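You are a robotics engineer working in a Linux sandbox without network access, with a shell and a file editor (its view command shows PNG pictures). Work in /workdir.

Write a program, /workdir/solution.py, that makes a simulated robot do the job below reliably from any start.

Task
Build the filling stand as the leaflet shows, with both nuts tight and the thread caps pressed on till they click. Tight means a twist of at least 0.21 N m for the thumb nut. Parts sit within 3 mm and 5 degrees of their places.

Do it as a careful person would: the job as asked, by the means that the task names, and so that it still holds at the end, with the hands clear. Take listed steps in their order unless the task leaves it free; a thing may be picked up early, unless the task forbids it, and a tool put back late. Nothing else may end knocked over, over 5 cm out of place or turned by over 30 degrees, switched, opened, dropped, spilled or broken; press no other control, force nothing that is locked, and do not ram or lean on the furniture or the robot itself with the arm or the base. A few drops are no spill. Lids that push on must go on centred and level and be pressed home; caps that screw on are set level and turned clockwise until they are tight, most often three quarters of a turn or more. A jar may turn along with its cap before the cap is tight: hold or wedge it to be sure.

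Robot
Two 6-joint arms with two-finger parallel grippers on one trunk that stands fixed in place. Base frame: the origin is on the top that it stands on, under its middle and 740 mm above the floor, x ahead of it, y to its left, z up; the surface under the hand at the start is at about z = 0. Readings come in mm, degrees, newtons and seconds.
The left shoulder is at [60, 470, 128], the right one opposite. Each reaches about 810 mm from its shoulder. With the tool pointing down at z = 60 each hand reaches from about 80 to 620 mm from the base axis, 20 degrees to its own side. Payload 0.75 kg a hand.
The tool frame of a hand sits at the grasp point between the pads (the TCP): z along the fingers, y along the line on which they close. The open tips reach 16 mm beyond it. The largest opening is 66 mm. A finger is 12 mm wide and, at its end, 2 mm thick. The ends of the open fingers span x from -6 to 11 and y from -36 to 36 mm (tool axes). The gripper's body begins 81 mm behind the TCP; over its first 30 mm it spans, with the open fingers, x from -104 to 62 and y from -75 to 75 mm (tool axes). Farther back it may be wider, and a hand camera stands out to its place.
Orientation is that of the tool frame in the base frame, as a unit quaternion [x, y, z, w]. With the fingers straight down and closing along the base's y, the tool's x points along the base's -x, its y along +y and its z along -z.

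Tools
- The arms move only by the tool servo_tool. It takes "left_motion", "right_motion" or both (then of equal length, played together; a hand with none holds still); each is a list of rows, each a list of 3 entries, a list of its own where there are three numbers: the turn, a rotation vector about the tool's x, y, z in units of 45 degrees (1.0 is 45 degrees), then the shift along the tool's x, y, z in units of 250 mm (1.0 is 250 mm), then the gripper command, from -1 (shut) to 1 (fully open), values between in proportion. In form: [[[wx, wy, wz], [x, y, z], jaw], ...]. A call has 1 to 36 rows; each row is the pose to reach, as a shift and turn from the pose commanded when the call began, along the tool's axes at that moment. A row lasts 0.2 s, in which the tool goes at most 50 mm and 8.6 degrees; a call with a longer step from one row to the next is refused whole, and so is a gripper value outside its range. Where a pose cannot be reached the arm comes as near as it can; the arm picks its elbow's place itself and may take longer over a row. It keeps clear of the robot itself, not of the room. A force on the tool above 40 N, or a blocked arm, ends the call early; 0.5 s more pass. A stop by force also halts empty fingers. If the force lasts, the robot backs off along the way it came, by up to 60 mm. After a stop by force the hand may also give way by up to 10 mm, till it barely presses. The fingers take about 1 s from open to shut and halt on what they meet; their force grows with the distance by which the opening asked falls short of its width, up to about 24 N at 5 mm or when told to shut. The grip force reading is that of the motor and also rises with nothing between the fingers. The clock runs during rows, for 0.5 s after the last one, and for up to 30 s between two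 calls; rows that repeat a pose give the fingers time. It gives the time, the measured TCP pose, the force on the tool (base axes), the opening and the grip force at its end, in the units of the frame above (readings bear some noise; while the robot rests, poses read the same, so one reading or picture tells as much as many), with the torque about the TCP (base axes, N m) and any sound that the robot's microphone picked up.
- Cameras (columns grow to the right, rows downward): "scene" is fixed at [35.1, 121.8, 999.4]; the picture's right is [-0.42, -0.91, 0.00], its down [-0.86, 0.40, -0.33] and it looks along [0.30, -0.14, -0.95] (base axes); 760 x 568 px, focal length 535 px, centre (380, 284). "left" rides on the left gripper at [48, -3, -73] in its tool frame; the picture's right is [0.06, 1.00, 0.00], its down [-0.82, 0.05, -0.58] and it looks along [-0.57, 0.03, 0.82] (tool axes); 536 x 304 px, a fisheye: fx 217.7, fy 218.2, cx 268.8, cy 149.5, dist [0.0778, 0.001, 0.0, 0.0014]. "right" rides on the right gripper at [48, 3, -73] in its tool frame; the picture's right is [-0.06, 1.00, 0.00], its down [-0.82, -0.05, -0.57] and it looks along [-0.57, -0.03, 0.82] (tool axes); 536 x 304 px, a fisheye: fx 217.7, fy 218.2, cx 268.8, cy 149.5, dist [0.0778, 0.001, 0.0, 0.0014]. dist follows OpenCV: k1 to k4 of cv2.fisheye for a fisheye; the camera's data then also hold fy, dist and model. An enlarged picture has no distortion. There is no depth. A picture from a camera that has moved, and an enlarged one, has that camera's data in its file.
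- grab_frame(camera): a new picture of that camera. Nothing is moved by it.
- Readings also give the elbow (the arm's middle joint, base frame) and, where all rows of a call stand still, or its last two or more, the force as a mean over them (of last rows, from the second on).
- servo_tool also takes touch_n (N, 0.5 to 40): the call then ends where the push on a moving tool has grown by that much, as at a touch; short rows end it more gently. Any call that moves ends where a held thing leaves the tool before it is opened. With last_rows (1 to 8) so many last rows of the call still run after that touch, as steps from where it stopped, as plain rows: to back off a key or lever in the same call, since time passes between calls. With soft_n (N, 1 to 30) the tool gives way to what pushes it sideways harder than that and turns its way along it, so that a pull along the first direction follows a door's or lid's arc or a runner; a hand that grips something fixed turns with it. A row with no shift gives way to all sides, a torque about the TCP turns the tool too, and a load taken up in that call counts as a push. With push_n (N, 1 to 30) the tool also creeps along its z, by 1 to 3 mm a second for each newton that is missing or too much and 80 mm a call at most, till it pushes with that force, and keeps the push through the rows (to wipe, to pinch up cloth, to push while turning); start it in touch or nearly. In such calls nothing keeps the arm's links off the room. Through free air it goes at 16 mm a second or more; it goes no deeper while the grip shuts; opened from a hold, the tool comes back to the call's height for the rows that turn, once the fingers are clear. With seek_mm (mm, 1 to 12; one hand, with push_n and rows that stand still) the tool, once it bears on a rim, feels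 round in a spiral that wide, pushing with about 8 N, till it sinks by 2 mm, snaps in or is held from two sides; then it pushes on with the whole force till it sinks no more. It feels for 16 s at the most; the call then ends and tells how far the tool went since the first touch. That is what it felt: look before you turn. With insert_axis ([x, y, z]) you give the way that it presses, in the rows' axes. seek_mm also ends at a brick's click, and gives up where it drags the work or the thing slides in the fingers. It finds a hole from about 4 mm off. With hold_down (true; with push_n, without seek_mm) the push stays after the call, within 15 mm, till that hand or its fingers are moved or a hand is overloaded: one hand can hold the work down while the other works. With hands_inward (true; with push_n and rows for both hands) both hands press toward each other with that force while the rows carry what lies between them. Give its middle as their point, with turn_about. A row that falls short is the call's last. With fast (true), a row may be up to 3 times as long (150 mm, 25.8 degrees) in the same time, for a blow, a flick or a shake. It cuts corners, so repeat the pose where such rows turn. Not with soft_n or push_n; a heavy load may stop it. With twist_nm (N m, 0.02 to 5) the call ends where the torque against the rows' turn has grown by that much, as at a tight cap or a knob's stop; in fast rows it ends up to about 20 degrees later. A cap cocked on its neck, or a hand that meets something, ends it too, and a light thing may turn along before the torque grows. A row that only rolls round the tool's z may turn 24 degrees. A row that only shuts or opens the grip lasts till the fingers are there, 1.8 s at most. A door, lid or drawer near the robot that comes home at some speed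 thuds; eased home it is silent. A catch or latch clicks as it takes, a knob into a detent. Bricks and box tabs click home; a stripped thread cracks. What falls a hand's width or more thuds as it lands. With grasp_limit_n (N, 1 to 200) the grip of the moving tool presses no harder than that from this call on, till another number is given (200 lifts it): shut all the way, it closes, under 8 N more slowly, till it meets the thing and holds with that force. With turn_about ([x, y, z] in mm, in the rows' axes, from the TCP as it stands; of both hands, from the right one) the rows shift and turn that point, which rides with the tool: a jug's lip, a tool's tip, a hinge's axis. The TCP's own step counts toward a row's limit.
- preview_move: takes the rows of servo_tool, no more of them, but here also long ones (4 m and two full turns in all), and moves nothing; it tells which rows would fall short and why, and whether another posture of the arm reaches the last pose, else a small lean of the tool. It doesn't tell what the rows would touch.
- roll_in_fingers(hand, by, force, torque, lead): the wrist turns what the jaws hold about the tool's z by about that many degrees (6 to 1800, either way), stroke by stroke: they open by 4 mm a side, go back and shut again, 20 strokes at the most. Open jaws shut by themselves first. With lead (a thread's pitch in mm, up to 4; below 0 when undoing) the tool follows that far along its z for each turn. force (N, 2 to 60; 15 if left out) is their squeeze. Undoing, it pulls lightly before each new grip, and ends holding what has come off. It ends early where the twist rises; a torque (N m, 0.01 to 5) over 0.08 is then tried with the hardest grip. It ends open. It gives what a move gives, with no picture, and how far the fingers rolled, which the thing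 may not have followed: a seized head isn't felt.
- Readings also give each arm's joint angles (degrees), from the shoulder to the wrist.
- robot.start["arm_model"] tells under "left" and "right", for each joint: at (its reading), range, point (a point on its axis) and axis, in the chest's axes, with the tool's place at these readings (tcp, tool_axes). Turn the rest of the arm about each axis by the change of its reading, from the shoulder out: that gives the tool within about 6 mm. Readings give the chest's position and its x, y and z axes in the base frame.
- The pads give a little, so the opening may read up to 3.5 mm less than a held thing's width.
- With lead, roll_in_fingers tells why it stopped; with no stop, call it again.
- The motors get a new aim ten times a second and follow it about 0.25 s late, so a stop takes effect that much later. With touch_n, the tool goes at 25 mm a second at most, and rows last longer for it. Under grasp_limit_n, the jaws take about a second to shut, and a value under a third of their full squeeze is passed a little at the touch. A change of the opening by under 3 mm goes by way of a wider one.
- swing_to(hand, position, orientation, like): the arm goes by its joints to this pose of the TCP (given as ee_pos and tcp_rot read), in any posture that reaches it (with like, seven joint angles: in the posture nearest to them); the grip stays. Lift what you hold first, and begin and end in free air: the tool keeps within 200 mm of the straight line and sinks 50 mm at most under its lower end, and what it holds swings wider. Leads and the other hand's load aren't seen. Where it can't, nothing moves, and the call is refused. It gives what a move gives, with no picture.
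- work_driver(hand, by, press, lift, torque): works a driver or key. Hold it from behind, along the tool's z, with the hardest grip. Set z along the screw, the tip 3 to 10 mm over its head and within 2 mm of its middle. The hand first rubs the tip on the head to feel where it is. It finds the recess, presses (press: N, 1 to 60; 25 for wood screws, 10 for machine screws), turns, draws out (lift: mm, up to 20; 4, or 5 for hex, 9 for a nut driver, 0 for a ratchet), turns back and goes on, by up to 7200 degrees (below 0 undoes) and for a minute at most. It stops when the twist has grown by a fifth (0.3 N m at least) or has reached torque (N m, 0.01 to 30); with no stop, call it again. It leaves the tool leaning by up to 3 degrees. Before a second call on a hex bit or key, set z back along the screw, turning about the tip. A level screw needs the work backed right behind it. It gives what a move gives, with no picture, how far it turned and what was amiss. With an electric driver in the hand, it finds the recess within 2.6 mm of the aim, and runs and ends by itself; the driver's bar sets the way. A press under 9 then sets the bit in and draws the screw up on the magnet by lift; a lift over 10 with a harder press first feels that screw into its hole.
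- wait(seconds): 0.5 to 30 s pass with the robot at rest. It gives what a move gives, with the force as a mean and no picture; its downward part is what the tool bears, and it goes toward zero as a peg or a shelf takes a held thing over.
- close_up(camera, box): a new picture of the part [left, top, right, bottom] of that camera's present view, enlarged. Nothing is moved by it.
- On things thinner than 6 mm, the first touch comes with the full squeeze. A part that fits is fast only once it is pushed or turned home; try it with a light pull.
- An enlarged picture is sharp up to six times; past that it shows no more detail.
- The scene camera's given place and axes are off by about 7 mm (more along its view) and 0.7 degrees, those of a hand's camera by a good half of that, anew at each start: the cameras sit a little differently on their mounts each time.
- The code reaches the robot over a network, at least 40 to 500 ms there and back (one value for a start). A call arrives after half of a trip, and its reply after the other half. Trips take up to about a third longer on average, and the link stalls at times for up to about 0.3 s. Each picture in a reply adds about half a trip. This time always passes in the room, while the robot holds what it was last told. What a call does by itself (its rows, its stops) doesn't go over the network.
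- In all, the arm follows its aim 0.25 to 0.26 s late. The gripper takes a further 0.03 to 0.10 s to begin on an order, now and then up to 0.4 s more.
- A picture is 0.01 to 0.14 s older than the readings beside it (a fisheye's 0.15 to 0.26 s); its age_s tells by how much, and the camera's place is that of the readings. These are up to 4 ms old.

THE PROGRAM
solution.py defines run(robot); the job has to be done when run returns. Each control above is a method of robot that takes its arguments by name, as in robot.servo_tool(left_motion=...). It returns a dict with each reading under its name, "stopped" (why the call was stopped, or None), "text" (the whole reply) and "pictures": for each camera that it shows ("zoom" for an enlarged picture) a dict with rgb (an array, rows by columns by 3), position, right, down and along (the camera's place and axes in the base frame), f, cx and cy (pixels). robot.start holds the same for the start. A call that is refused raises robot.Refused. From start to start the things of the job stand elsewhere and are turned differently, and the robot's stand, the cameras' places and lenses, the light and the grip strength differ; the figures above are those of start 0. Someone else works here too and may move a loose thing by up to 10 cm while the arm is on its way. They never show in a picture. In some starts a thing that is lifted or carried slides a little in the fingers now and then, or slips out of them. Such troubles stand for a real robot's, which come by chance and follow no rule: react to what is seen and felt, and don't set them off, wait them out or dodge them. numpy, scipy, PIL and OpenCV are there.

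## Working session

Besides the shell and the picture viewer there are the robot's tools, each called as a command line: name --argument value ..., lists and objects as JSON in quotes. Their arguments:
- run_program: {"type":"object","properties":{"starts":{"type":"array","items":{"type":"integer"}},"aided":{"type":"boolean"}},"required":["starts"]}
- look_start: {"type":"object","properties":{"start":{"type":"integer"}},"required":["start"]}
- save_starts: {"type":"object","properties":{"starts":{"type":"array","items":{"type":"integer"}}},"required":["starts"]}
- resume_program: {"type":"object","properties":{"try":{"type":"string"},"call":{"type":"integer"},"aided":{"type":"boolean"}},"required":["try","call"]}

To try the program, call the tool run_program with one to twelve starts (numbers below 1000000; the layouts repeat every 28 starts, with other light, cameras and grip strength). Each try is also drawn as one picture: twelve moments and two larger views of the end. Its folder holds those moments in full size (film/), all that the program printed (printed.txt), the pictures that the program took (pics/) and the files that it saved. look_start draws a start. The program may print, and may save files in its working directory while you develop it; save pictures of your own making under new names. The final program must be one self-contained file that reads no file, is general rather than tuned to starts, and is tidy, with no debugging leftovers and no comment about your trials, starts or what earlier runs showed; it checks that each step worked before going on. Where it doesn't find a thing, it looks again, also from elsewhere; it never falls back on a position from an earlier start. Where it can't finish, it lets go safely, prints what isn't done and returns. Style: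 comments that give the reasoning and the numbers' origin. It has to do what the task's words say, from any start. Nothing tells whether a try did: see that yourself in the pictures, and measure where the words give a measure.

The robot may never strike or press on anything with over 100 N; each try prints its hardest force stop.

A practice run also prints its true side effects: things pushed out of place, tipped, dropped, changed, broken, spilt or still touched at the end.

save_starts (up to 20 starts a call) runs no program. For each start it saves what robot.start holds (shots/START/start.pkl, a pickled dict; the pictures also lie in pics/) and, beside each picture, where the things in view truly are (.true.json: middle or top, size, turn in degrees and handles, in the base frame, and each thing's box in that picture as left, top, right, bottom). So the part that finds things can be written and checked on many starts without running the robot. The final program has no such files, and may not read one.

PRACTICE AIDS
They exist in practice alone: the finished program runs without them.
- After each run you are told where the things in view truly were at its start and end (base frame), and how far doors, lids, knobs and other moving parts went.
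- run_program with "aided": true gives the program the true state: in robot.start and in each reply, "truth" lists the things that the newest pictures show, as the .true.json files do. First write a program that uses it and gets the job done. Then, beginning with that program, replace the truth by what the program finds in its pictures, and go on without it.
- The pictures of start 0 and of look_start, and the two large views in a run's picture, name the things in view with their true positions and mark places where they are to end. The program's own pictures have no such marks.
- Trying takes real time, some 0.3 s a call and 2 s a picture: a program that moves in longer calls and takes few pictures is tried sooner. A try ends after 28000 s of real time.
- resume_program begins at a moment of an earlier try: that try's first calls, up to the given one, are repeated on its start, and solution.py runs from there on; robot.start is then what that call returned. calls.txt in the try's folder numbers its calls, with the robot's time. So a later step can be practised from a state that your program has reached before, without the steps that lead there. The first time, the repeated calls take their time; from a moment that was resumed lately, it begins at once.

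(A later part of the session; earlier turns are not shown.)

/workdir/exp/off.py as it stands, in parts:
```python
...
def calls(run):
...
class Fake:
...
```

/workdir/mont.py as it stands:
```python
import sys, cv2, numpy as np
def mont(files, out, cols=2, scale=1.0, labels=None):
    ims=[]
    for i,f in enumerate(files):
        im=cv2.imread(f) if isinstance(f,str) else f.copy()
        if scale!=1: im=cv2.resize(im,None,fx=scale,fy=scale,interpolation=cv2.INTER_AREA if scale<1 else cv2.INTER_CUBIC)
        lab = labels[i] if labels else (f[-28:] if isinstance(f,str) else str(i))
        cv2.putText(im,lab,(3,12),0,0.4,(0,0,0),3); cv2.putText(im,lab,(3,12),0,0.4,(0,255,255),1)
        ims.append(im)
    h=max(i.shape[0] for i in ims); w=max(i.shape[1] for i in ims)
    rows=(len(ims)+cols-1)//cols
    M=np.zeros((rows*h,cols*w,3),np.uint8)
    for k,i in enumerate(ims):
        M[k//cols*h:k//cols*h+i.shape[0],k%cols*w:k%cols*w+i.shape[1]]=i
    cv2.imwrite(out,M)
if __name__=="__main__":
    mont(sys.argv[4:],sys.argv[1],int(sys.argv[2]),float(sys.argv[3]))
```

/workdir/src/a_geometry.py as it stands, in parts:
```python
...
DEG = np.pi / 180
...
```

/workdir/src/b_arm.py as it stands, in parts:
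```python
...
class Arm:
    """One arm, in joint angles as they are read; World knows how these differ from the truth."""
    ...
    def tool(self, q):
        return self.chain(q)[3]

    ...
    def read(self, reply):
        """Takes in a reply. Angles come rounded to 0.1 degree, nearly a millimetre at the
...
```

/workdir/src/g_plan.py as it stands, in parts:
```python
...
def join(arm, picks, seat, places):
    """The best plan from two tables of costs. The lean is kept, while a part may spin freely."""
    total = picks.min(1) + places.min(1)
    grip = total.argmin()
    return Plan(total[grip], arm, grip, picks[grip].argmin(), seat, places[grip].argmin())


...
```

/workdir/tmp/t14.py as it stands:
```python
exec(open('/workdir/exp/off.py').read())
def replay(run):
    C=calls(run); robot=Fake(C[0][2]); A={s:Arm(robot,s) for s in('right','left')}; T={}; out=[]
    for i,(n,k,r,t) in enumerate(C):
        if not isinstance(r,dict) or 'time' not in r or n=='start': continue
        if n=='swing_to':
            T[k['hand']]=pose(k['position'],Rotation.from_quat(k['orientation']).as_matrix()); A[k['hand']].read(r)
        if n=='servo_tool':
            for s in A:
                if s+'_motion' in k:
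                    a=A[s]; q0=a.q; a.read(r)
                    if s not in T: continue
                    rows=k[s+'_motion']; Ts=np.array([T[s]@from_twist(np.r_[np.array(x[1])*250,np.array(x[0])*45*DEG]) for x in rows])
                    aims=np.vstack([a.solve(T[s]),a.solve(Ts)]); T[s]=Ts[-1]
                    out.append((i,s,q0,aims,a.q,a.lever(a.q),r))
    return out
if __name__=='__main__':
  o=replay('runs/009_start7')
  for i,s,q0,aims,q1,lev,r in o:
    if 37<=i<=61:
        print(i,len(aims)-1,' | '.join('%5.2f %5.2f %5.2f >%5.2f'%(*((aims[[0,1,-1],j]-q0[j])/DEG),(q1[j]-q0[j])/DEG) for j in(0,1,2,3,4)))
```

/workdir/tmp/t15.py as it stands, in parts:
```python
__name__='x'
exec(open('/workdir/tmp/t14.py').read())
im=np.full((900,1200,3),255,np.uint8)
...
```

run_program --starts '[0,1,2,3,4,6,7,8,18]' --aided true

```text
start 0: the program ran to its end; ended at 108 s after 70 calls; force stops 0; side effects: none; picture: runs/010_start0/film.png
truly, at the start (base frame, mm): stand base middle [298.0, -110.0, 111.0], turned -87.0 degrees; drip tray middle [408.0, -90.0, 11.0], turned -89.0 degrees; uncapped bottle middle [293.0, -457.0, 77.0], turned 155.0 degrees; filling funnel middle [346.0, 107.0, 41.0], turned -92.0 degrees; funnel rail middle [509.0, -115.0, 18.0], turned -90.0 degrees; uncapped bottle middle [565.0, -418.0, 77.0], turned 100.0 degrees; filling funnel middle [569.0, 166.0, 39.0], turned 108.0 degrees; strainer middle [381.0, -407.0, 9.0], turned -13.0 degrees; strainer middle [220.0, -371.0, 9.0], turned 31.0 degrees; uncapped bottle middle [341.0, -316.0, 77.0], turned -21.0 degrees; filling funnel middle [258.0, 109.0, 41.0], turned -92.0 degrees; funnel lid middle [360.0, 232.0, 13.0], turned -72.0 degrees;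 funnel lid middle [477.0, 231.0, 13.0], turned 98.0 degrees; spacer middle [148.0, 143.0, 25.0], turned 77.0 degrees; strainer middle [138.0, -105.0, 9.0], turned 10.0 degrees; spacer middle [470.0, -297.0, 25.0], turned 140.0 degrees
truly, at the end (base frame, mm): stand base middle [298.0, -110.0, 111.0], turned -87.0 degrees; drip tray middle [408.0, -90.0, 11.0], turned -89.0 degrees; uncapped bottle middle [293.0, -457.0, 77.0], turned 155.0 degrees; filling funnel middle [346.0, 106.0, 41.0], turned -91.0 degrees; funnel rail middle [509.0, -115.0, 18.0], turned -90.0 degrees; uncapped bottle middle [565.0, -418.0, 77.0], turned 100.0 degrees; filling funnel middle [569.0, 166.0, 39.0], turned 108.0 degrees; strainer middle [381.0, -407.0, 9.0], turned -13.0 degrees; strainer middle [220.0, -371.0, 9.0], turned 31.0 degrees; uncapped bottle middle [341.0, -316.0, 77.0], turned -21.0 degrees; filling funnel middle [260.0, 107.0, 41.0], turned -91.0 degrees; funnel lid middle [360.0, 232.0, 13.0], turned -72.0 degrees; funnel lid middle [260.0, 107.0, 86.0], turned 98.0 degrees; spacer middle [148.0, 143.0, 25.0], turned 77.0 degrees; strainer middle [260.0, 106.0, 69.0], turned 56.0 degrees; spacer middle [470.0, -297.0, 25.0], turned 140.0 degrees
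real 159 s, cpu 6 s, 70 calls

start 1: the program ran to its end; ended at 192 s after 34 calls; force stops 0; side effects: none; picture: runs/010_start1/film.png
truly, at the start (base frame, mm): stand base middle [327.0, -172.0, 111.0], turned -93.0 degrees; drip tray middle [433.0, -169.0, 11.0], turned -90.0 degrees; uncapped bottle middle [154.0, -125.0, 77.0], turned -167.0 degrees; filling funnel middle [177.0, 64.0, 39.0], turned 90.0 degrees; funnel rail middle [506.0, -144.0, 18.0], turned -89.0 degrees; uncapped bottle middle [338.0, -463.0, 77.0], turned 125.0 degrees; filling funnel middle [551.0, 120.0, 39.0], turned -151.0 degrees; strainer middle [455.0, -428.0, 9.0], turned 157.0 degrees; strainer middle [596.0, -515.0, 9.0], turned -41.0 degrees; uncapped bottle middle [434.0, -341.0, 77.0], turned -85.0 degrees; filling funnel middle [404.0, 125.0, 39.0], turned -174.0 degrees; funnel lid middle [196.0, -35.0, 13.0], turned -10.0 degrees; funnel lid middle [55.0, 114.0, 13.0], turned -25.0 degrees; spacer middle [220.0, -148.0, 25.0], turned -153.0 degrees; strainer middle [114.0, -314.0, 9.0], turned -131.0 degrees; spacer middle [252.0, -388.0, 25.0], turned 109.0 degrees
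truly, at the end (base frame, mm): stand base middle [328.0, -172.0, 111.0], turned -93.0 degrees; drip tray middle [433.0, -169.0, 11.0], turned -90.0 degrees; uncapped bottle middle [154.0, -125.0, 77.0], turned -167.0 degrees; filling funnel middle [177.0, 64.0, 39.0], turned 90.0 degrees; funnel rail middle [506.0, -144.0, 18.0], turned -89.0 degrees; uncapped bottle middle [338.0, -463.0, 77.0], turned 125.0 degrees; filling funnel middle [551.0, 120.0, 39.0], turned -151.0 degrees; strainer middle [455.0, -428.0, 9.0], turned 157.0 degrees; strainer middle [596.0, -515.0, 9.0], turned -41.0 degrees; uncapped bottle middle [434.0, -341.0, 77.0], turned -85.0 degrees; filling funnel middle [404.0, 125.0, 39.0], turned -174.0 degrees; funnel lid middle [196.0, -35.0, 13.0], turned -10.0 degrees; funnel lid middle [55.0, 114.0, 13.0], turned -25.0 degrees; spacer middle [220.0, -148.0, 25.0], turned -153.0 degrees; strainer middle [114.0, -314.0, 9.0], turned -131.0 degrees; spacer middle [252.0, -388.0, 25.0], turned 109.0 degrees
real 221 s, cpu 5 s, 34 calls

start 2: the program ran to its end; ended at 155 s after 52 calls; force stops 0; side effects: fill base is still touched; picture: runs/010_start2/film.png
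truly, at the start (base frame, mm): stand base middle [325.0, -102.0, 111.0], turned -88.0 degrees; drip tray middle [428.0, -115.0, 11.0], turned -90.0 degrees; uncapped bottle middle [62.0, -130.0, 77.0], turned -69.0 degrees; filling funnel middle [485.0, 151.0, 39.0], turned -103.0 degrees; funnel rail middle [499.0, -107.0, 18.0], turned -91.0 degrees; uncapped bottle middle [123.0, -266.0, 77.0], turned 26.0 degrees; filling funnel middle [216.0, -73.0, 39.0], turned 95.0 degrees; strainer middle [322.0, -423.0, 9.0], turned 54.0 degrees; strainer middle [260.0, -331.0, 9.0], turned -141.0 degrees; uncapped bottle middle [418.0, -364.0, 77.0], turned -74.0 degrees; filling funnel middle [208.0, 15.0, 39.0], turned 85.0 degrees; funnel lid middle [374.0, 204.0, 13.0], turned 91.0 degrees; funnel lid middle [102.0, 102.0, 13.0], turned -129.0 degrees; spacer middle [198.0, -273.0, 25.0], turned 60.0 degrees; strainer middle [408.0, -463.0, 9.0], turned -52.0 degrees; spacer middle [202.0, -205.0, 25.0], turned -60.0 degrees
truly, at the end (base frame, mm): stand base middle [325.0, -102.0, 111.0], turned -88.0 degrees; drip tray middle [428.0, -115.0, 11.0], turned -90.0 degrees; uncapped bottle middle [62.0, -130.0, 77.0], turned -69.0 degrees; filling funnel middle [485.0, 151.0, 39.0], turned -103.0 degrees; funnel rail middle [499.0, -107.0, 18.0], turned -91.0 degrees; uncapped bottle middle [123.0, -266.0, 77.0], turned 26.0 degrees; filling funnel middle [216.0, -73.0, 39.0], turned 95.0 degrees; strainer middle [322.0, -423.0, 9.0], turned 54.0 degrees; strainer middle [260.0, -331.0, 9.0], turned -141.0 degrees; uncapped bottle middle [418.0, -364.0, 77.0], turned -74.0 degrees; filling funnel middle [208.0, 15.0, 39.0], turned 85.0 degrees; funnel lid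 middle [374.0, 204.0, 13.0], turned 91.0 degrees; funnel lid middle [102.0, 102.0, 13.0], turned -129.0 degrees; spacer middle [198.0, -273.0, 25.0], turned 60.0 degrees; strainer middle [408.0, -463.0, 9.0], turned -52.0 degrees; spacer middle [202.0, -205.0, 25.0], turned -60.0 degrees
real 186 s, cpu 5 s, 52 calls

start 3: the program ran to its end; ended at 88 s after 40 calls; force stops 0; side effects: none; picture: runs/010_start3/film.png
truly, at the start (base frame, mm): stand base middle [318.0, -115.0, 111.0], turned -90.0 degrees; drip tray middle [420.0, -138.0, 11.0], turned -91.0 degrees; uncapped bottle middle [357.0, -396.0, 77.0], turned -133.0 degrees; filling funnel middle [114.0, -146.0, 39.0], turned 178.0 degrees; funnel rail middle [502.0, -123.0, 18.0], turned -91.0 degrees; uncapped bottle middle [111.0, -293.0, 77.0], turned -121.0 degrees; filling funnel middle [444.0, 98.0, 41.0], turned -94.0 degrees; strainer middle [462.0, -341.0, 9.0], turned -81.0 degrees; strainer middle [579.0, -451.0, 9.0], turned -154.0 degrees; uncapped bottle middle [336.0, -311.0, 77.0], turned -21.0 degrees; filling funnel middle [138.0, -66.0, 39.0], turned 87.0 degrees; funnel lid middle [324.0, 231.0, 13.0], turned -71.0 degrees; funnel lid middle [605.0, 125.0, 13.0], turned 147.0 degrees; spacer middle [98.0, 46.0, 25.0], turned -141.0 degrees; strainer middle [396.0, -474.0, 9.0], turned -167.0 degrees; spacer middle [185.0, -233.0, 25.0], turned 123.0 degrees
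truly, at the end (base frame, mm): stand base middle [318.0, -115.0, 111.0], turned -90.0 degrees; drip tray middle [420.0, -138.0, 11.0], turned -91.0 degrees; uncapped bottle middle [357.0, -396.0, 77.0], turned -133.0 degrees; filling funnel middle [114.0, -146.0, 39.0], turned 178.0 degrees; funnel rail middle [502.0, -123.0, 18.0], turned -91.0 degrees; uncapped bottle middle [111.0, -293.0, 77.0], turned -121.0 degrees; filling funnel middle [444.0, 98.0, 41.0], turned -94.0 degrees; strainer middle [462.0, -341.0, 9.0], turned -81.0 degrees; strainer middle [579.0, -451.0, 9.0], turned -154.0 degrees; uncapped bottle middle [336.0, -311.0, 77.0], turned -21.0 degrees; filling funnel middle [138.0, -66.0, 39.0], turned 87.0 degrees; funnel lid middle [324.0, 231.0, 13.0], turned -71.0 degrees; funnel lid middle [605.0, 125.0, 13.0], turned 147.0 degrees; spacer middle [318.0, -243.0, 159.0], turned -180.0 degrees; strainer middle [396.0, -474.0, 9.0], turned -167.0 degrees; spacer middle [318.0, 13.0, 159.0], turned 42.0 degrees
real 127 s, cpu 5 s, 40 calls

start 4: the program crashed; ended at 68 s after 34 calls; force stops 0; side effects: none; picture: runs/010_start4/film.png
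truly, at the start (base frame, mm): stand base middle [333.0, -106.0, 111.0], turned -89.0 degrees; drip tray middle [428.0, -115.0, 11.0], turned -90.0 degrees; uncapped bottle middle [267.0, -489.0, 77.0], turned 89.0 degrees; filling funnel middle [296.0, 147.0, 39.0], turned 3.0 degrees; funnel rail middle [501.0, -104.0, 18.0], turned -90.0 degrees; uncapped bottle middle [207.0, -297.0, 77.0], turned 112.0 degrees; filling funnel middle [432.0, 148.0, 39.0], turned -91.0 degrees; strainer middle [546.0, -397.0, 9.0], turned -54.0 degrees; strainer middle [285.0, -317.0, 9.0], turned 99.0 degrees; uncapped bottle middle [378.0, -332.0, 77.0], turned -145.0 degrees; filling funnel middle [139.0, -93.0, 39.0], turned 99.0 degrees; funnel lid middle [139.0, 212.0, 13.0], turned 38.0 degrees; funnel lid middle [533.0, 180.0, 13.0], turned 159.0 degrees; spacer middle [170.0, -15.0, 25.0], turned -23.0 degrees; strainer middle [383.0, -448.0, 9.0], turned 158.0 degrees; spacer middle [140.0, -369.0, 25.0], turned -104.0 degrees
truly, at the end (base frame, mm): stand base middle [333.0, -106.0, 111.0], turned -89.0 degrees; drip tray middle [428.0, -115.0, 11.0], turned -90.0 degrees; uncapped bottle middle [267.0, -489.0, 77.0], turned 89.0 degrees; filling funnel middle [296.0, 147.0, 39.0], turned 3.0 degrees; funnel rail middle [501.0, -104.0, 18.0], turned -90.0 degrees; uncapped bottle middle [207.0, -297.0, 77.0], turned 112.0 degrees; filling funnel middle [432.0, 148.0, 39.0], turned -91.0 degrees; strainer middle [546.0, -397.0, 9.0], turned -54.0 degrees; strainer middle [285.0, -317.0, 9.0], turned 99.0 degrees; uncapped bottle middle [378.0, -332.0, 77.0], turned -145.0 degrees; filling funnel middle [139.0, -93.0, 39.0], turned 99.0 degrees; funnel lid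 middle [139.0, 212.0, 13.0], turned 38.0 degrees; funnel lid middle [533.0, 180.0, 13.0], turned 159.0 degrees; spacer middle [334.0, -234.0, 159.0], turned -67.0 degrees; strainer middle [383.0, -448.0, 9.0], turned 158.0 degrees; spacer middle [140.0, -369.0, 25.0], turned -104.0 degrees
real 101 s, cpu 4 s, 34 calls
Traceback (most recent call last):
  File "solution.py", line 1405, in run
    _run(_Guard(robot, DOG_LIMIT))
    ~~~~^^^^^^^^^^^^^^^^^^^^^^^^^^
  File "solution.py", line 1359, in run
    part,plan=get('spacer',Seat(base,pose([x,0,SHOULDER]))); arm,nose,rim,over,rel=approach(part,plan,off)
              ~~~^^^^^^^^^^^^^^^^^^^^^^^^^^^^^^^^^^^^^^^^^^
  File "solution.py", line 1313, in get
    H.pick(part,plan); return part,plan
    ~~~~~~^^^^^^^^^^^
  File "solution.py", line 1203, in pick
    self.settle(arm, PAD, carry(grasp(), PAD[None])[0], 1.2, 1.5)
    ~~~~~~~~~~~^^^^^^^^^^^^^^^^^^^^^^^^^^^^^^^^^^^^^^^^^^^^^^^^^^
  File "solution.py", line 1270, in _settle_t
    a = m(); r = _settle(s, arm, point, target, flat, steep, **k); LOG('   settle', a, '->', m(), COUNT[0] - n, r); return r
                 ~~~~~~~^^^^^^^^^^^^^^^^^^^^^^^^^^^^^^^^^^^^^^^^^
  File "solution.py", line 1167, in settle
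    self.nudge(arm, change)
    ~~~~~~~~~~^^^^^^^^^^^^^
  File "solution.py", line 1171, in nudge
    stopped = arm.nudge(change, adapt)
  File "solution.py", line 229, in nudge
    stopped = self.send([self.resting_aim(before) + pulse, self.resting_aim(before + change)])
  File "solution.py", line 195, in send
    self.read(self.robot.servo_tool(**{self.side + "_motion": rows}, **options))
              ~~~~~~~~~~~~~~~~~~~~~^^^^^^^^^^^^^^^^^^^^^^^^^^^^^^^^^^^^^^^^^^^^
  File "solution.py", line 1389, in call
    r = f(**k)
Refused: row 1 steps farther than a row can; nothing moved

start 6: the program ran to its end; ended at 110 s after 76 calls; force stops 0; side effects: none; picture: runs/010_start6/film.png
truly, at the start (base frame, mm): stand base middle [314.0, -179.0, 111.0], turned -93.0 degrees; drip tray middle [430.0, -172.0, 11.0], turned -93.0 degrees; uncapped bottle middle [217.0, -522.0, 77.0], turned 110.0 degrees; filling funnel middle [257.0, 138.0, 39.0], turned 0.0 degrees; funnel rail middle [509.0, -165.0, 18.0], turned -90.0 degrees; uncapped bottle middle [436.0, -496.0, 77.0], turned 32.0 degrees; filling funnel middle [505.0, 48.0, 22.0], turned 62.0 degrees; strainer middle [456.0, -371.0, 9.0], turned 146.0 degrees; strainer middle [153.0, -272.0, 9.0], turned -3.0 degrees; uncapped bottle middle [187.0, -372.0, 77.0], turned 45.0 degrees; filling funnel middle [260.0, 47.0, 41.0], turned -90.0 degrees; funnel lid middle [599.0, 133.0, 13.0], turned -155.0 degrees; funnel lid middle [387.0, 176.0, 13.0], turned 144.0 degrees; spacer middle [88.0, -142.0, 25.0], turned 39.0 degrees; strainer middle [553.0, -533.0, 9.0], turned 141.0 degrees; spacer middle [300.0, -406.0, 25.0], turned -51.0 degrees
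truly, at the end (base frame, mm): stand base middle [314.0, -179.0, 111.0], turned -93.0 degrees; drip tray middle [430.0, -172.0, 11.0], turned -93.0 degrees; uncapped bottle middle [217.0, -522.0, 77.0], turned 110.0 degrees; filling funnel middle [257.0, 138.0, 39.0], turned 0.0 degrees; funnel rail middle [509.0, -165.0, 18.0], turned -90.0 degrees; uncapped bottle middle [436.0, -496.0, 77.0], turned 32.0 degrees; filling funnel middle [505.0, 48.0, 21.0], turned 62.0 degrees; strainer middle [456.0, -371.0, 9.0], turned 146.0 degrees; strainer middle [258.0, 48.0, 69.0], turned 9.0 degrees; uncapped bottle middle [187.0, -372.0, 77.0], turned 45.0 degrees; filling funnel middle [258.0, 49.0, 41.0], turned -92.0 degrees; funnel lid middle [599.0, 133.0, 13.0], turned -155.0 degrees; funnel lid middle [387.0, 176.0, 13.0], turned 144.0 degrees; spacer middle [88.0, -142.0, 25.0], turned 39.0 degrees; strainer middle [553.0, -533.0, 9.0], turned 141.0 degrees; spacer middle [300.0, -406.0, 25.0], turned -51.0 degrees
real 176 s, cpu 6 s, 76 calls

start 7: the program ran to its end; ended at 75 s after 43 calls; force stops 0; side effects: none; picture: runs/010_start7/film.png
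truly, at the start (base frame, mm): stand base middle [313.0, -140.0, 111.0], turned -90.0 degrees; drip tray middle [421.0, -140.0, 11.0], turned -90.0 degrees; uncapped bottle middle [496.0, -322.0, 77.0], turned -154.0 degrees; filling funnel middle [42.0, 152.0, 39.0], turned 102.0 degrees; funnel rail middle [509.0, -115.0, 18.0], turned -90.0 degrees; uncapped bottle middle [145.0, -336.0, 77.0], turned -28.0 degrees; filling funnel middle [93.0, 9.0, 39.0], turned -96.0 degrees; strainer middle [130.0, -252.0, 9.0], turned 121.0 degrees; strainer middle [466.0, -403.0, 9.0], turned -15.0 degrees; uncapped bottle middle [391.0, -475.0, 77.0], turned 101.0 degrees; filling funnel middle [80.0, -98.0, 39.0], turned 83.0 degrees; funnel lid middle [435.0, 178.0, 13.0], turned 121.0 degrees; funnel lid middle [504.0, 283.0, 13.0], turned -135.0 degrees; spacer middle [236.0, -120.0, 25.0], turned 133.0 degrees; strainer middle [252.0, -456.0, 9.0], turned 16.0 degrees; spacer middle [360.0, -371.0, 25.0], turned -3.0 degrees
truly, at the end (base frame, mm): stand base middle [313.0, -140.0, 111.0], turned -90.0 degrees; drip tray middle [421.0, -140.0, 11.0], turned -90.0 degrees; uncapped bottle middle [496.0, -322.0, 77.0], turned -154.0 degrees; filling funnel middle [42.0, 152.0, 39.0], turned 102.0 degrees; funnel rail middle [509.0, -115.0, 18.0], turned -90.0 degrees; uncapped bottle middle [145.0, -336.0, 77.0], turned -28.0 degrees; filling funnel middle [93.0, 9.0, 39.0], turned -96.0 degrees; strainer middle [130.0, -252.0, 9.0], turned 121.0 degrees; strainer middle [466.0, -403.0, 9.0], turned -15.0 degrees; uncapped bottle middle [391.0, -475.0, 77.0], turned 101.0 degrees; filling funnel middle [80.0, -98.0, 39.0], turned 83.0 degrees; funnel lid middle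 [435.0, 178.0, 13.0], turned 121.0 degrees; funnel lid middle [504.0, 283.0, 13.0], turned -135.0 degrees; spacer middle [236.0, -120.0, 25.0], turned 133.0 degrees; strainer middle [252.0, -456.0, 9.0], turned 16.0 degrees; spacer middle [360.0, -371.0, 25.0], turned -3.0 degrees
real 122 s, cpu 4 s, 43 calls

start 8: the program ran to its end; ended at 23 s after 9 calls; force stops 0; side effects: none; picture: runs/010_start8/film.png
truly, at the start (base frame, mm): stand base middle [318.0, -115.0, 111.0], turned -90.0 degrees; drip tray middle [419.0, -99.0, 11.0], turned -90.0 degrees; uncapped bottle middle [217.0, -326.0, 77.0], turned 116.0 degrees; filling funnel middle [243.0, 147.0, 39.0], turned 92.0 degrees; funnel rail middle [500.0, -131.0, 18.0], turned -91.0 degrees; uncapped bottle middle [141.0, -199.0, 77.0], turned -123.0 degrees; filling funnel middle [506.0, 102.0, 19.0], turned 111.0 degrees; strainer middle [590.0, -373.0, 9.0], turned 112.0 degrees; strainer middle [314.0, -516.0, 9.0], turned 163.0 degrees; uncapped bottle middle [407.0, -354.0, 77.0], turned 149.0 degrees; filling funnel middle [93.0, 101.0, 39.0], turned 129.0 degrees; funnel lid middle [123.0, -82.0, 13.0], turned -39.0 degrees; funnel lid middle [507.0, 269.0, 13.0], turned 4.0 degrees; spacer middle [374.0, 232.0, 25.0], turned 140.0 degrees; strainer middle [304.0, -347.0, 9.0], turned -84.0 degrees; spacer middle [513.0, -356.0, 25.0], turned -124.0 degrees
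truly, at the end (base frame, mm): stand base middle [318.0, -115.0, 111.0], turned -90.0 degrees; drip tray middle [419.0, -99.0, 11.0], turned -90.0 degrees; uncapped bottle middle [217.0, -326.0, 77.0], turned 116.0 degrees; filling funnel middle [243.0, 147.0, 39.0], turned 92.0 degrees; funnel rail middle [500.0, -131.0, 18.0], turned -91.0 degrees; uncapped bottle middle [141.0, -199.0, 77.0], turned -123.0 degrees; filling funnel middle [506.0, 102.0, 19.0], turned 111.0 degrees; strainer middle [590.0, -373.0, 9.0], turned 112.0 degrees; strainer middle [314.0, -516.0, 9.0], turned 163.0 degrees; uncapped bottle middle [407.0, -354.0, 77.0], turned 149.0 degrees; filling funnel middle [93.0, 101.0, 39.0], turned 129.0 degrees; funnel lid middle [123.0, -82.0, 13.0], turned -39.0 degrees; funnel lid middle [507.0, 269.0, 13.0], turned 4.0 degrees; spacer middle [374.0, 232.0, 25.0], turned 140.0 degrees; strainer middle [304.0, -347.0, 9.0], turned -84.0 degrees; spacer middle [513.0, -356.0, 25.0], turned -124.0 degrees
the cap is not where it was
real 29 s, cpu 2 s, 9 calls

start 18: the program ran to its end; ended at 201 s after 39 calls; force stops 0; side effects: none; picture: runs/010_start18/film.png
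truly, at the start (base frame, mm): stand base middle [318.0, -115.0, 111.0], turned -90.0 degrees; drip tray middle [417.0, -157.0, 11.0], turned -91.0 degrees; uncapped bottle middle [259.0, -444.0, 77.0], turned 87.0 degrees; filling funnel middle [198.0, -167.0, 39.0], turned 23.0 degrees; funnel rail middle [502.0, -150.0, 18.0], turned -92.0 degrees; uncapped bottle middle [222.0, -285.0, 77.0], turned 49.0 degrees; filling funnel middle [171.0, 199.0, 39.0], turned -122.0 degrees; strainer middle [523.0, -403.0, 9.0], turned -81.0 degrees; strainer middle [328.0, -424.0, 9.0], turned -12.0 degrees; uncapped bottle middle [411.0, -430.0, 77.0], turned 24.0 degrees; filling funnel middle [529.0, 247.0, 39.0], turned 141.0 degrees; funnel lid middle [281.0, 205.0, 13.0], turned -26.0 degrees; funnel lid middle [384.0, 225.0, 13.0], turned -125.0 degrees; spacer middle [443.0, -14.0, 25.0], turned 164.0 degrees; strainer middle [92.0, -316.0, 9.0], turned -110.0 degrees; spacer middle [160.0, -307.0, 25.0], turned -15.0 degrees
truly, at the end (base frame, mm): stand base middle [318.0, -115.0, 111.0], turned -90.0 degrees; drip tray middle [417.0, -157.0, 11.0], turned -91.0 degrees; uncapped bottle middle [259.0, -444.0, 77.0], turned 87.0 degrees; filling funnel middle [198.0, -167.0, 39.0], turned 23.0 degrees; funnel rail middle [502.0, -150.0, 18.0], turned -92.0 degrees; uncapped bottle middle [222.0, -285.0, 77.0], turned 49.0 degrees; filling funnel middle [171.0, 199.0, 39.0], turned -122.0 degrees; strainer middle [523.0, -403.0, 9.0], turned -81.0 degrees; strainer middle [328.0, -424.0, 9.0], turned -12.0 degrees; uncapped bottle middle [411.0, -430.0, 77.0], turned 24.0 degrees; filling funnel middle [529.0, 247.0, 39.0], turned 141.0 degrees; funnel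 lid middle [281.0, 205.0, 13.0], turned -26.0 degrees; funnel lid middle [384.0, 225.0, 13.0], turned -125.0 degrees; spacer middle [443.0, -14.0, 25.0], turned 164.0 degrees; strainer middle [92.0, -316.0, 9.0], turned -110.0 degrees; spacer middle [160.0, -307.0, 25.0], turned -15.0 degrees
real 209 s, cpu 5 s, 39 calls
```

```bash
cd /workdir; for s in 1 2 18 7 3 4; do echo "== $s"; grep -v '^ *[0-9]* *\(slide\)' runs/010_start$s/trace.txt | cut -c1-330; done
```

```text
== 1
   6 nut right 0.961448602636957 0.0
   9    fit nut  [0.97] moved [-0.13 -0.13  0.02 -0.02  0.03 -0.  ]
  10    settle [-0.24 -0.42 -0.22] -> [-0.24 -0.42 -0.22] 0 True
  11    grip 0 -> 26.6 32.2
  14    fit nut held [0.76 0.86] moved [-0.24 -0.1   0.2   0.13  0.75 -0.  ]
  17    settle [0.86 0.34 4.03] -> [-1.   -0.71  3.89] 2 True
  20    sink 9.9 -> -0.9 side [1.17 1.19] 3 F [-2.2 -2.6 -3.1]
  20 rel [-0.48  0.17 23.14]
  22 rel [-0.63  0.   14.91] [2.9 2.2 2.4]
  23 push {'push_n': 4} rel [-0.13  0.22  8.01] F [2.8 0.5 8.3] w 26.6 t 42.0
  24    fit nut held [0.86 0.84] moved [-0.21 -0.04 -0.1  -0.46  0.43 -0.  ]
  24 rel [ 0.12 -0.12  7.64]
  26    !! the arm has no room for the strokes fingers rolled: 173.0 | strokes: 5 | stopped: the arm has no room for the strokes
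  26 rolled [-2.91  0.46  7.85] [ 32.91 -10.41 102.86   1.61  85.69 146.49] 26.1 75.8
  27    fit nut held [0.84 0.85] moved [ 2.97  0.05 -0.14 -0.38 -0.37 -0.01]
  27 rel [-0.3   0.11  7.96]
  29    !! None fingers rolled: 237.0 | strokes: 6
  29 rolled [ 0.25 -0.84  8.21] [ 32.75 -10.41 102.88   1.72  85.72 156.7 ] 61.0 140.0
  30    fit nut held [0.9  0.81] moved [ 0.17 -0.21 -1.16  0.18 -0.54 -0.  ]
  30 rel [-0.03 -0.02  7.02]
  32    !! None fingers rolled: 360.0 | strokes: 5
  32 rolled [-0.45 -2.29  7.12] [ 33.07 -10.25 102.71   1.69  86.19  89.24] 41.2 191.5
  33    fit nut held [0.84 0.88] moved [ 1.36  1.2  -1.76  0.53  0.65  0.  ]
  33 rel [0.03 0.01 5.17]
== 2
   6 nut right 0.6347992426973779 0.0
   9    fit nut  [0.96] moved [-0.48  0.03  0.08 -0.01  0.03 -0.  ]
  17    settle [ 0.02 -1.26 -2.37] -> [ 0.29 -0.09 -1.42] 7 True
  18    grip 0 -> 26.9 33.1
  21    fit nut held [0.86 0.83] moved [-0.54  0.6   0.28 -0.08  0.33 -0.  ]
  34    settle [ 2.37 -0.76 -0.84] -> [ 0.   -0.55  3.24] 12 False
  39    sink 9.2 -> 4.2 side [ 2.32 -0.27] 5 F [-0.9  1.4  6.8]
  39 rel [ 0.93  2.29 28.24]
  41 push {'push_n': 4} rel [ 0.02  3.39 27.44] F [ 3.   3.1 10.9] w 26.9 t 64.3
  42    fit nut held [0.83 0.84] moved [-0.28  0.13 -0.03  0.85  2.29  0.  ]
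  42 rel [ 0.15  3.6  27.53]
  44    !! the grip shut on nothing heard: thud | fingers rolled: 160.0 | strokes: 2 | stopped: the grip shut on nothing
  44 rolled [-1.4  2.4 16.9] [ 38.69   1.3   88.7    4.61  91.73 175.12] 7.9 88.9
  45    fit nut held [0.24 0.84] moved [0. 0. 0. 0. 0. 0.]
  45 rel [-2.75  1.32 16.82]
  47    !! the arm has no room for the strokes fingers rolled: 82.0 | strokes: 4 | stopped: the arm has no room for the strokes
  47 rolled [-1.58  1.74 17.16] [ 38.81   1.24  88.72   4.31  91.82 163.11] 7.8 126.9
  48    fit nut held [0.13 0.86] moved [0. 0. 0. 0. 0. 0.]
  48 rel [-2.35  0.19 17.12]
  50    !! the grip shut on nothing fingers rolled: 122.0 | strokes: 2 | stopped: the grip shut on nothing
  50 rolled [-11.49   0.76  19.87] [ 39.67   1.63  87.79   4.78  91.35 145.42] 0.2 154.7
  51    fit nut held [0.03 0.87] moved [0. 0. 0. 0. 0. 0.]
  51 rel [-12.27  -0.52  19.67]
== 18
   6 nut right 0.7209034953421786 0.0
   9    fit nut  [0.94] moved [-0.04 -0.4  -0.   -0.01  0.03 -0.  ]
  11    settle [-0.88 -2.26 -0.07] -> [ 0.26  0.73 -0.04] 1 True
  12    grip 0 -> 26.9 27.1
  15    fit nut held [0.91 0.83] moved [ 1.05 -0.06  0.   -0.13 -0.18  0.  ]
  19    settle [-1.06  0.68  5.82] -> [-0.81 -0.43  3.02] 3 True
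  25    sink 9.0 -> -0.2 side [0.42 1.08] 6 F [-0.9  0.2  0.9]
  25 rel [-0.63 -0.37 23.78]
  27 rel [-0.39 -0.42 13.44] [2.3 3.2 1.6]
  28 push {'push_n': 4} rel [ 0.19 -0.3   7.52] F [4.5 5.  9.2] w 26.9 t 56.9
  29    fit nut held [0.85 0.79] moved [-0.24 -0.16  0.31 -0.88  0.54  0.  ]
  29 rel [ 0.42 -0.54  7.58]
  31    !! None fingers rolled: -283.0 | strokes: 5
  31 rolled [1.73 4.67 3.91] [  41.64   -2.89   95.34   -1.88   87.35 -124.01] 66.0 131.0
  32    fit nut held [0.91 0.79] moved [ 4.79 -0.33  4.3   0.42 -0.44 -0.  ]
  32 rel [0.74 0.97 9.51]
  34    !! the force on the tool changed by as much as was asked; the commanded pose is now the measured one stopped: the force on the tool changed by as much as was asked; the commanded pose is now the measured one | fingers rolled: -228.0 | strokes: 3
  34 rolled [-0.59 -5.72 41.46] [  42.58   -2.84   89.16   -2.     94.23 -175.29] 66.0 192.8
  35    fit nut held [0.3  0.71] moved [0. 0. 0. 0. 0. 0.]
  35 rel [ 0.29 -4.67 41.01]
  37    !! the jaws are shut, and hold nothing fingers rolled: 0.0 | strokes: 0 | stopped: the jaws are shut, and hold nothing
  37 rolled [-0.45 -6.19 41.92] [  42.71   -2.88   88.98   -2.12   94.51 -175.19] 0.0 199.3
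  38    fit nut held [0.31 0.7 ] moved [-2.03  0.98 -4.94 -0.11 -0.67 -0.  ]
  38 rel [-0.4  -3.42 38.69]
== 7
   6 cap right 2.259815496256322 4.0
   9    fit cap  [0.95] moved [-0.26  0.85 -0.19 -0.11 -0.04  0.  ]
  12    settle [ 0.08 -0.32 -2.86] -> [0.17 0.55 0.15] 2 True
  13    grip 0 -> 14.9 32.8
  16    fit cap held [0.84 0.92] moved [ 0.42 -0.2   0.1   0.21  1.89  0.  ]
  29    settle [0.87 1.6  0.07] -> [-0.53 -0.31  3.62] 12 False
  32    sink 9.6 -> -0.1 side [1.31 1.6 ] 3 F [2.7 3.4 3.4]
  32 rel [-1.28  0.79  3.91]
  34    !! None heard: snap
  34 push {'push_n': 5} rel [-0.57  0.26  0.13] F [ 2.3  2.9 10.7] w 14.9 t 60.9
  35 push {'push_n': 10} rel [-0.62  0.54 -0.01] F [ 2.   3.7 16.9] w 14.9 t 63.2
  36 push {'push_n': 18} rel [-0.98  1.05 -0.54] F [ 0.4  3.3 24. ] w 14.9 t 65.5
  37 push {'push_n': 28} rel [ -2.25   3.95 -16.64] F [-1.2  2.  26.7] w 11.6 t 67.9
  38    fit cap held [0.36 0.86] moved [-0.33  0.25  0.11  0.08 -0.28  0.  ]
  38 rel [ -2.01   3.24 -16.59]
  42    fit cap seated [0.55 0.86] moved [-1.15 -0.    0.95  0.14 -1.82  0.  ]
  42 rel [ -1.43   2.22 -15.68]
== 3
   6 spacer right 0.000480437877143065 0.0
   9    fit spacer  [0.93] moved [-0.42 -0.01  0.    0.01  0.    0.  ]
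  11    settle [0.32 0.31 2.82] -> [ 0.09 -0.16  0.66] 1 True
  12    grip 0 -> 16.5 32.3
  15    fit spacer held [0.97 0.76] moved [ 0.05  0.08  0.16  0.03 -0.07 -0.  ]
  17    settle [-1.71 -0.74  1.06] -> [-0.64 -0.86  3.  ] 1 True
  17 rel [ 0.87  1.83 91.01]
  18    !! None the right tool went since the first touch: [-0.6, -0.6, -65.7]
  18 seek {'push_n': 6, 'seek_mm': 4, 'insert_axis': [-0.003932945396084097, 0.0010478674366891, 0.9999917169228688]} rel [ 0.42  0.18 19.44] F [0.  6.2 7.9] w 16.5 t 46.0
  19    fit spacer held [0.8  0.81] moved [-0.42  0.26  0.61  0.39  0.14 -0.  ]
  19 rel [ 0.22 -0.02 19.63] [ 0.  0.  0.  0. -0. -0.]
  23 spacer right 1.1928605419033125 20.0
  26    fit spacer  [0.95] moved [-0.76  0.39  0.24 -0.02  0.01 -0.  ]
  27    settle [-0.31 -0.92  0.77] -> [-0.31 -0.92  0.77] 0 True
  28    grip 0 -> 16.1 32.0
  31    fit spacer held [0.96 0.81] moved [-1.01  0.04  0.34 -0.01 -0.12 -0.  ]
  34    settle [ 0.8  -2.03 -3.57] -> [ 0.06 -0.26  2.5 ] 2 True
  34 rel [-2.24  0.07 90.5 ]
  35    !! stopped in row 2 (right hand): it sank and bears again, or is held from two sides; the commanded pose is now the measured one the right tool went since the first touch: [0.7, -0.6, -29.7] | stopped in row 2 (right hand): it sank and bears again, or is held from two sides; the commanded pose is now the measured one
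  35 seek {'push_n': 6, 'seek_mm': 4, 'insert_axis': [0.34060125394438556, -0.01387756015955641, 0.9401054191608141]} rel [-0.81  0.42 57.67] F [ 8.7 21.1 17.1] w 16.0 t 82.7
  36    fit spacer held [0.94 0.81] moved [-1.53 -0.37  0.46 -0.57  2.12  0.  ]
  36 rel [ 0.15  0.11 57.72] [-0.  0. -0. -0. -0. -0.]
== 4
   6 spacer right 0.0006838168169220715 0.0
   9    fit spacer  [0.95] moved [ 0.26  0.37 -0.08  0.01  0.03 -0.  ]
  11    settle [-1.03 -0.84 -0.2 ] -> [ 0.68  0.17 -0.37] 1 True
  12    grip 0 -> 16.6 32.8
  15    fit spacer held [0.88 0.78] moved [-0.61  0.81  0.03  0.14  0.16  0.  ]
  23    settle [-1.5   1.32 -0.16] -> [-0.41 -0.47  2.89] 7 True
  23 rel [ 0.51  2.07 90.9 ]
  24    !! stopped in row 2 (right hand): it sank and bears again, or is held from two sides; the commanded pose is now the measured one the right tool went since the first touch: [-2.1, 1.3, -29.0] | stopped in row 2 (right hand): it sank and bears again, or is held from two sides; the commanded pose is now the measured one
  24 seek {'push_n': 6, 'seek_mm': 4, 'insert_axis': [0.0031253531266438508, 0.0017927283773308217, 0.9999935091253337]} rel [-1.55  0.77 58.09] F [-6.3 -5.9 -7. ] w 15.6 t 53.4
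  25    fit spacer held [0.7  0.79] moved [-0.54 -0.37  0.68 -0.35  2.2  -0.  ]
  25 rel [-0.61  1.02 58.67] [ 0.  0. -0.  0. -0. -0.]
  29 spacer right 1.5903190279114323 20.0
  32    fit spacer  [1.] moved [ 0.55 -2.32 -0.16 -0.07 -0.01 -0.  ]
```

```bash
cd /workdir; export OMP_NUM_THREADS=1 OPENBLAS_NUM_THREADS=1; for s in 0 6 8; do echo "== $s"; grep -v '^ *[0-9]* *\(slide\)' runs/010_start$s/trace.txt | cut -c1-200; done; cat > tmp/t16.py <<'E'
__name__='x'
exec(open('/workdir/tmp/t14.py').read())
o=replay(sys.argv[1]); a=Arm(Fake(calls(sys.argv[1])[0][2]),'right'); 
for i,s,q0,aims,q1,lev,r in o:
    if int(sys.argv[2])<=i<=int(sys.argv[3]):
        print(i,len(aims)-1,' | '.join('%5.2f %5.2f >%5.2f'%(*((aims[[1,-1],j]-q0[j])/DEG),(q1[j]-q0[j])/DEG) for j in(0,1,2,3,4)),(a.tool(q1)-a.tool(q0))[:3,3].round(1))
E
python3 tmp/t16.py runs/010_start2 22 39; python3 tmp/t16.py runs/010_start7 17 32; rm -f tmp/a.png; python3 mont.py tmp/a.png 3 0.75 runs/010_start8/ov_009* runs/010_start1/ov_014* runs/010_start1/ov_024* runs/010_start1/ov_034* runs/010_start7/ov_016* runs/010_start7/ov_043*
```

```text
== 0
   6 strainer left 0.41681457471909655 10.0
   9    fit strainer  [0.94] moved [-0.46  0.4  -0.03 -0.08 -0.01 -0.  ]
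  10    settle [ 0.53  0.21 -0.96] -> [ 0.53  0.21 -0.96] 0 True
  11    grip 0 -> 10.8 23.6
  14    fit strainer held [0.97 0.76] moved [-0.98 -0.13 -0.03  0.18 -0.24 -0.  ]
  21    settle [0.48 0.35 2.78] -> [-0.04 -0.43  2.86] 6 True
  22    sink 5.9 -> -1.0 side [-0.43  0.8 ] 1 F [-0.9  0.8 -1.7]
  22 rel [-0.48  0.38 18.01]
  23 rel [ 0.04 -1.06  2.27]
  26    sink 6.3 -> 6.2 side [ 0.24 -0.44] 3 F [ 0.2 -0.5  3.9]
  26 rel [ 0.27 -1.5   2.21]
  27 push {'push_n': 5} rel [ 0.78 -2.65  2.07] F [-5.3  6.9 13. ] w 10.8 t 51.6
  28 push {'push_n': 12} rel [ 2.02 -4.47  1.25] F [-3.3  4.7 15.6] w 10.8 t 53.8
  32    fit strainer seated [ nan 0.49] moved [0. 0. 0. 0. 0. 0.]
  32 rel [ 2.02 -4.47  1.25]
  33 lid left 0.46740276979233586 0.0
  36    fit lid  [0.96] moved [ 0.31  0.   -0.17  0.02  0.   -0.  ]
  43    settle [-0.66  0.87 -2.19] -> [ 0.14  0.03 -0.75] 6 True
  44    grip 0 -> 13.3 24.1
  47    fit lid held [0.83 0.48] moved [-0.08 -0.1   0.31  0.06  0.87  0.  ]
  57    settle [-0.74  0.07  0.88] -> [ 0.19 -0.45  3.84] 9 True
  59    sink 6.8 -> -0.5 side [0.37 0.37] 2 F [ 0.2 -0.8  0.8]
  59 rel [ 0.54 -0.07  2.53]
  63    sink 6.5 -> 3.7 side [ 0.45 -0.27] 4 F [-0.7 -0.9  9.9]
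  63 rel [ 0.98 -0.33 -0.29]
  64 push {'push_n': 5} rel [ 1.23 -0.8  -0.5 ] F [0.6 0.6 8.5] w 13.4 t 100.5
  65 push {'push_n': 12} rel [ 2.4  -2.43 -0.75] F [ 0.2 -2.9 18. ] w 13.4 t 102.7
  69    fit lid seated [0.93 0.31] moved [-0.78 -0.11 -0.38  0.57 -0.62 -0.  ]
  69 rel [ 1.66 -2.14 -1.13]
== 6
   6 strainer right 0.0986751154705494 0.0
   9    fit strainer  [0.96] moved [-0.53  0.12  0.61  0.06 -0.09  0.  ]
  12    settle [-0.07 -1.3  -1.94] -> [-0.11  0.26 -0.94] 2 True
  13    grip 0 -> 10.7 32.2
  16    fit strainer held [0.96 0.78] moved [ 1.17  0.35 -0.21 -0.19 -0.19 -0.  ]
  21    settle [-1.57 -1.29 -7.28] -> [0.02 0.28 2.09] 4 True
  25    sink 5.1 -> -0.4 side [-3.51 -0.4 ] 4 F [ 5.5 15.3  3.1]
  25 rel [-3.5  -0.11 18.58]
  26 rel [-2.56 -0.57  4.34]
  30    sink 8.3 -> 9.0 side [-1.21 -0.21] 4 F [ 0.4 -0.6  1.4]
  30 rel [-3.77 -0.78  5.04]
  31 push {'push_n': 5} rel [-3.45  0.61  2.25] F [ 4.1 10.   9.8] w 10.7 t 53.3
  32 push {'push_n': 12} rel [-2.71  2.8   2.25] F [ 6.4 12.9 16.8] w 10.7 t 55.4
  36    fit strainer seated [ nan 0.89] moved [ 0.  0. -0.  0.  0.  0.]
  36 rel [-2.71  2.8   2.25]
  37 lid right 0.5542996279096537 10.0
  40    fit lid  [0.85] moved [ 0.68  1.7  -0.49  0.06 -0.06 -0.  ]
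  42    settle [-1.39  0.83  5.83] -> [0.14 0.82 1.04] 1 True
  43    grip 0 -> 13.5 31.6
  46    fit lid held [0.78 0.8 ] moved [ 0.22  0.28 -0.42 -0.23 -0.04 -0.  ]
  59    settle [-1.85  0.25 10.02] -> [-0.67  0.47  1.01] 12 False
  63    sink 4.0 -> -2.1 side [-3.89 -0.59] 4 F [1.3 3.2 0. ]
  63 rel [-4.57 -0.13  0.92]
  69    sink 4.9 -> 4.3 side [-0.16  1.91] 6 F [0.1 0.4 1.2]
  69 rel [-4.73  1.78  0.28]
  70 push {'push_n': 5} rel [-2.75  7.05 -1.32] F [ 3.2  8.6 11.4] w 13.5 t 102.4
  71 push {'push_n': 12} rel [-1.58 10.57 -1.49] F [ 3.2 11.3 17.7] w 13.5 t 104.6
  75    fit lid seated [0.45 0.21] moved [-4.8  -1.59 -5.94 -4.06  0.74  0.  ]
  75 rel [-0.93  5.41 -7.3 ]
== 8
   6 cap right 2.1807979686004493 8.0
   9    fit cap  [0.] moved [0. 0. 0. 0. 0. 0.]
   9 TROUBLE the cap is not where it was
22 6 -0.45 -0.39 >-0.50 | -1.45 -1.61 >-0.20 |  0.36  2.05 > 2.38 |  0.15  0.19 > 0.17 | -0.50 -2.37 >-2.29 [  1.8  -1.9 -11.1]
23 2 -0.20 -0.20 > 0.03 | -3.81 -1.33 >-1.06 | -0.32 -0.32 > 0.13 |  1.00  0.56 > 0.54 |  0.95  0.20 > 0.19 [-3.8 -0.5  6.1]
24 2 -0.20 -0.20 >-0.02 |  1.23 -0.36 > 0.65 | -0.33 -0.32 > 0.06 | -0.04 -0.02 >-0.01 | -0.65 -0.14 >-0.31 [ 1.8  1.3 -4.4]
25 2 -0.20 -0.20 > 0.03 | -3.18 -1.06 >-0.41 | -0.32 -0.33 > 0.01 |  0.02  0.01 > 0.01 |  0.84  0.09 > 0.31 [-1.6 -1.1  2.6]
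26 2 -0.20 -0.20 >-0.04 | -0.65 -0.65 > 0.01 | -0.32 -0.33 >-0.04 | -0.34 -0.03 >-0.32 | -0.63 -0.22 >-0.08 [ 1.2 -0.8  0.1]
27 2 -0.20 -0.20 >-0.11 | -0.65 -0.65 > 0.01 | -0.33 -0.33 >-0.02 |  0.71  0.35 > 0.40 | -0.10 -0.09 > 0.02 [-0.4  0.5  0.1]
28 2 -0.20 -0.20 >-0.09 | -0.65 -0.65 >-0.00 | -0.33 -0.33 > 0.00 |  0.39  0.15 > 0.11 | -0.09 -0.08 > 0.07 [-0.1 -0.3  0. ]
29 2 -0.20 -0.20 >-0.08 | -0.65 -0.65 > 0.00 | -0.32 -0.33 > 0.02 |  0.46  0.18 > 0.12 | -0.57 -0.16 >-0.26 [ 0.7  0.5 -0.1]
30 2 -0.20 -0.20 >-0.09 | -0.65 -0.65 > 0.04 | -0.33 -0.33 >-0.01 |  0.51  0.19 > 0.11 |  0.75  0.08 > 0.25 [-0.4 -0.6 -0.2]
31 2 -0.20 -0.20 >-0.17 | -0.65 -0.65 >-0.05 | -0.32 -0.32 > 0.01 |  0.63  0.24 > 0.28 | -0.44 -0.14 >-0.16 [0.4 0.2 0.3]
32 2 -0.20 -0.20 >-0.18 | -0.65 -0.65 >-0.01 | -0.33 -0.33 > 0.02 |  0.62  0.25 > 0.34 |  0.60  0.02 > 0.12 [-0.4 -0.3  0. ]
33 2 -0.20 -0.20 >-0.00 | -0.65 -0.65 >-0.01 | -0.32 -0.33 > 0.04 |  0.52  0.21 > 0.00 | -0.35 -0.11 >-0.03 [-0.  -0.  -0.1]
34 2 -0.20 -0.20 >-0.09 | -0.65 -0.65 > 0.04 | -0.32 -0.33 > 0.03 |  0.67  0.21 > 0.26 | -0.40 -0.13 >-0.22 [ 0.4  0.7 -0.4]
35 2 -0.20 -0.20 >-0.03 |  1.18 -0.26 > 0.37 | -0.33 -0.32 > 0.18 |  0.00  0.00 >-0.09 | -0.08 -0.08 >-0.21 [ 1.   0.2 -3.3]
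36 2 -0.20 -0.20 >-0.18 |  1.17 -0.26 > 0.28 | -0.32 -0.32 >-0.03 |  0.00  0.00 > 0.07 | -0.08 -0.08 > 0.01 [ 1.1 -0.3 -1.6]
37 2 -0.20 -0.20 >-0.11 |  1.17 -0.26 > 0.02 | -0.32 -0.32 > 0.00 |  0.00  0.00 > 0.15 | -0.08 -0.08 > 0.01 [ 0.1 -0.1 -0.1]
38 2 -0.20 -0.20 >-0.12 |  1.36 -0.14 > 0.00 | -0.32 -0.32 >-0.02 | -0.00  0.00 > 0.19 | -0.08 -0.08 >-0.02 [0.2 0.  0.1]
39 2 -0.20 -0.20 >-0.08 |  1.55 -0.01 > 0.17 | -0.32 -0.32 >-0.19 |  0.00  0.00 > 0.11 | -0.08 -0.08 > 0.23 [ 0.2 -0.  -0.1]
17 6 -0.07 -0.11 > 0.04 | -1.41 -2.54 >-1.42 |  0.49  2.80 > 2.98 | -0.25 -0.52 >-0.69 | -0.70 -3.59 >-3.50 [ 1.  -2.  -7.3]
18 2  0.07  0.07 > 0.14 | -3.49 -1.25 >-0.89 | -0.29 -0.29 >-0.03 | -0.58 -0.17 >-0.22 |  0.86  0.38 > 0.38 [-2.3 -1.9  5.2]
19 2  0.07  0.07 > 0.18 |  1.26 -0.35 > 0.63 | -0.29 -0.29 > 0.05 | -0.53 -0.16 >-0.23 |  0.40  0.05 > 0.21 [ 0.2  0.4 -3.8]
20 2  0.07  0.07 > 0.13 | -2.96 -1.02 >-0.49 | -0.28 -0.29 >-0.01 | -0.55 -0.20 >-0.30 | -0.72 -0.24 >-0.46 [0.7 0.2 3. ]
21 2  0.07  0.07 > 0.11 | -0.66 -0.66 > 0.03 | -0.29 -0.29 > 0.08 | -0.34 -0.09 >-0.18 |  0.67  0.26 > 0.18 [-0.6 -0.5 -0.6]
22 2  0.07  0.07 >-0.02 | -0.66 -0.66 >-0.00 | -0.29 -0.29 >-0.00 | -0.29 -0.08 > 0.00 |  0.33 -0.03 > 0.10 [-0.2 -0.3 -0. ]
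23 2  0.07  0.07 > 0.13 | -0.66 -0.66 >-0.01 | -0.29 -0.29 > 0.01 | -0.34 -0.06 >-0.17 | -0.38 -0.13 >-0.01 [-0.1  0.1  0. ]
24 2  0.07  0.07 > 0.05 | -0.66 -0.66 > 0.01 | -0.29 -0.29 >-0.01 | -0.31 -0.08 >-0.05 | -0.45 -0.13 > 0.00 [-0.   0.1 -0. ]
25 2  0.07  0.07 >-0.00 | -0.66 -0.66 > 0.01 | -0.29 -0.29 > 0.01 | -0.37 -0.10 > 0.00 | -0.50 -0.12 >-0.00 [ 0.   0.  -0.1]
26 2  0.07  0.07 >-0.04 | -0.66 -0.66 > 0.02 | -0.29 -0.29 >-0.00 | -0.46 -0.10 >-0.17 | -0.57 -0.13 >-0.21 [ 1.1 -0.1  0. ]
27 2  0.07  0.07 > 0.05 | -0.66 -0.66 >-0.01 | -0.29 -0.29 > 0.01 |  0.46  0.13 > 0.08 |  0.46  0.09 > 0.24 [-1.  -0.2 -0.1]
28 2  0.07  0.07 >-0.00 | -0.66 -0.66 > 0.01 | -0.29 -0.29 >-0.02 | -0.04 -0.02 >-0.01 | -0.55 -0.18 >-0.26 [0.8 0.6 0.1]
29 2  0.07  0.07 > 0.00 | -0.66 -0.66 >-0.01 | -0.29 -0.29 > 0.01 | -0.01 -0.00 > 0.01 |  0.45  0.11 > 0.04 [-0.2 -0.1 -0. ]
30 2  0.07  0.07 > 0.00 |  1.27 -0.22 > 0.70 | -0.29 -0.29 >-0.00 |  0.01  0.01 > 0.02 | -0.07 -0.07 > 0.00 [ 1.  1. -4.]
31 2  0.07  0.07 > 0.09 |  1.26 -0.22 > 0.58 | -0.28 -0.28 > 0.01 |  0.01  0.01 >-0.04 | -0.07 -0.07 > 0.08 [ 0.4  0.8 -3.4]
32 2  0.07  0.07 >-0.02 |  1.25 -0.23 > 0.37 | -0.28 -0.28 > 0.01 |  0.01  0.01 >-0.00 | -0.07 -0.07 > 0.08 [ 0.4  0.2 -2.2]
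```

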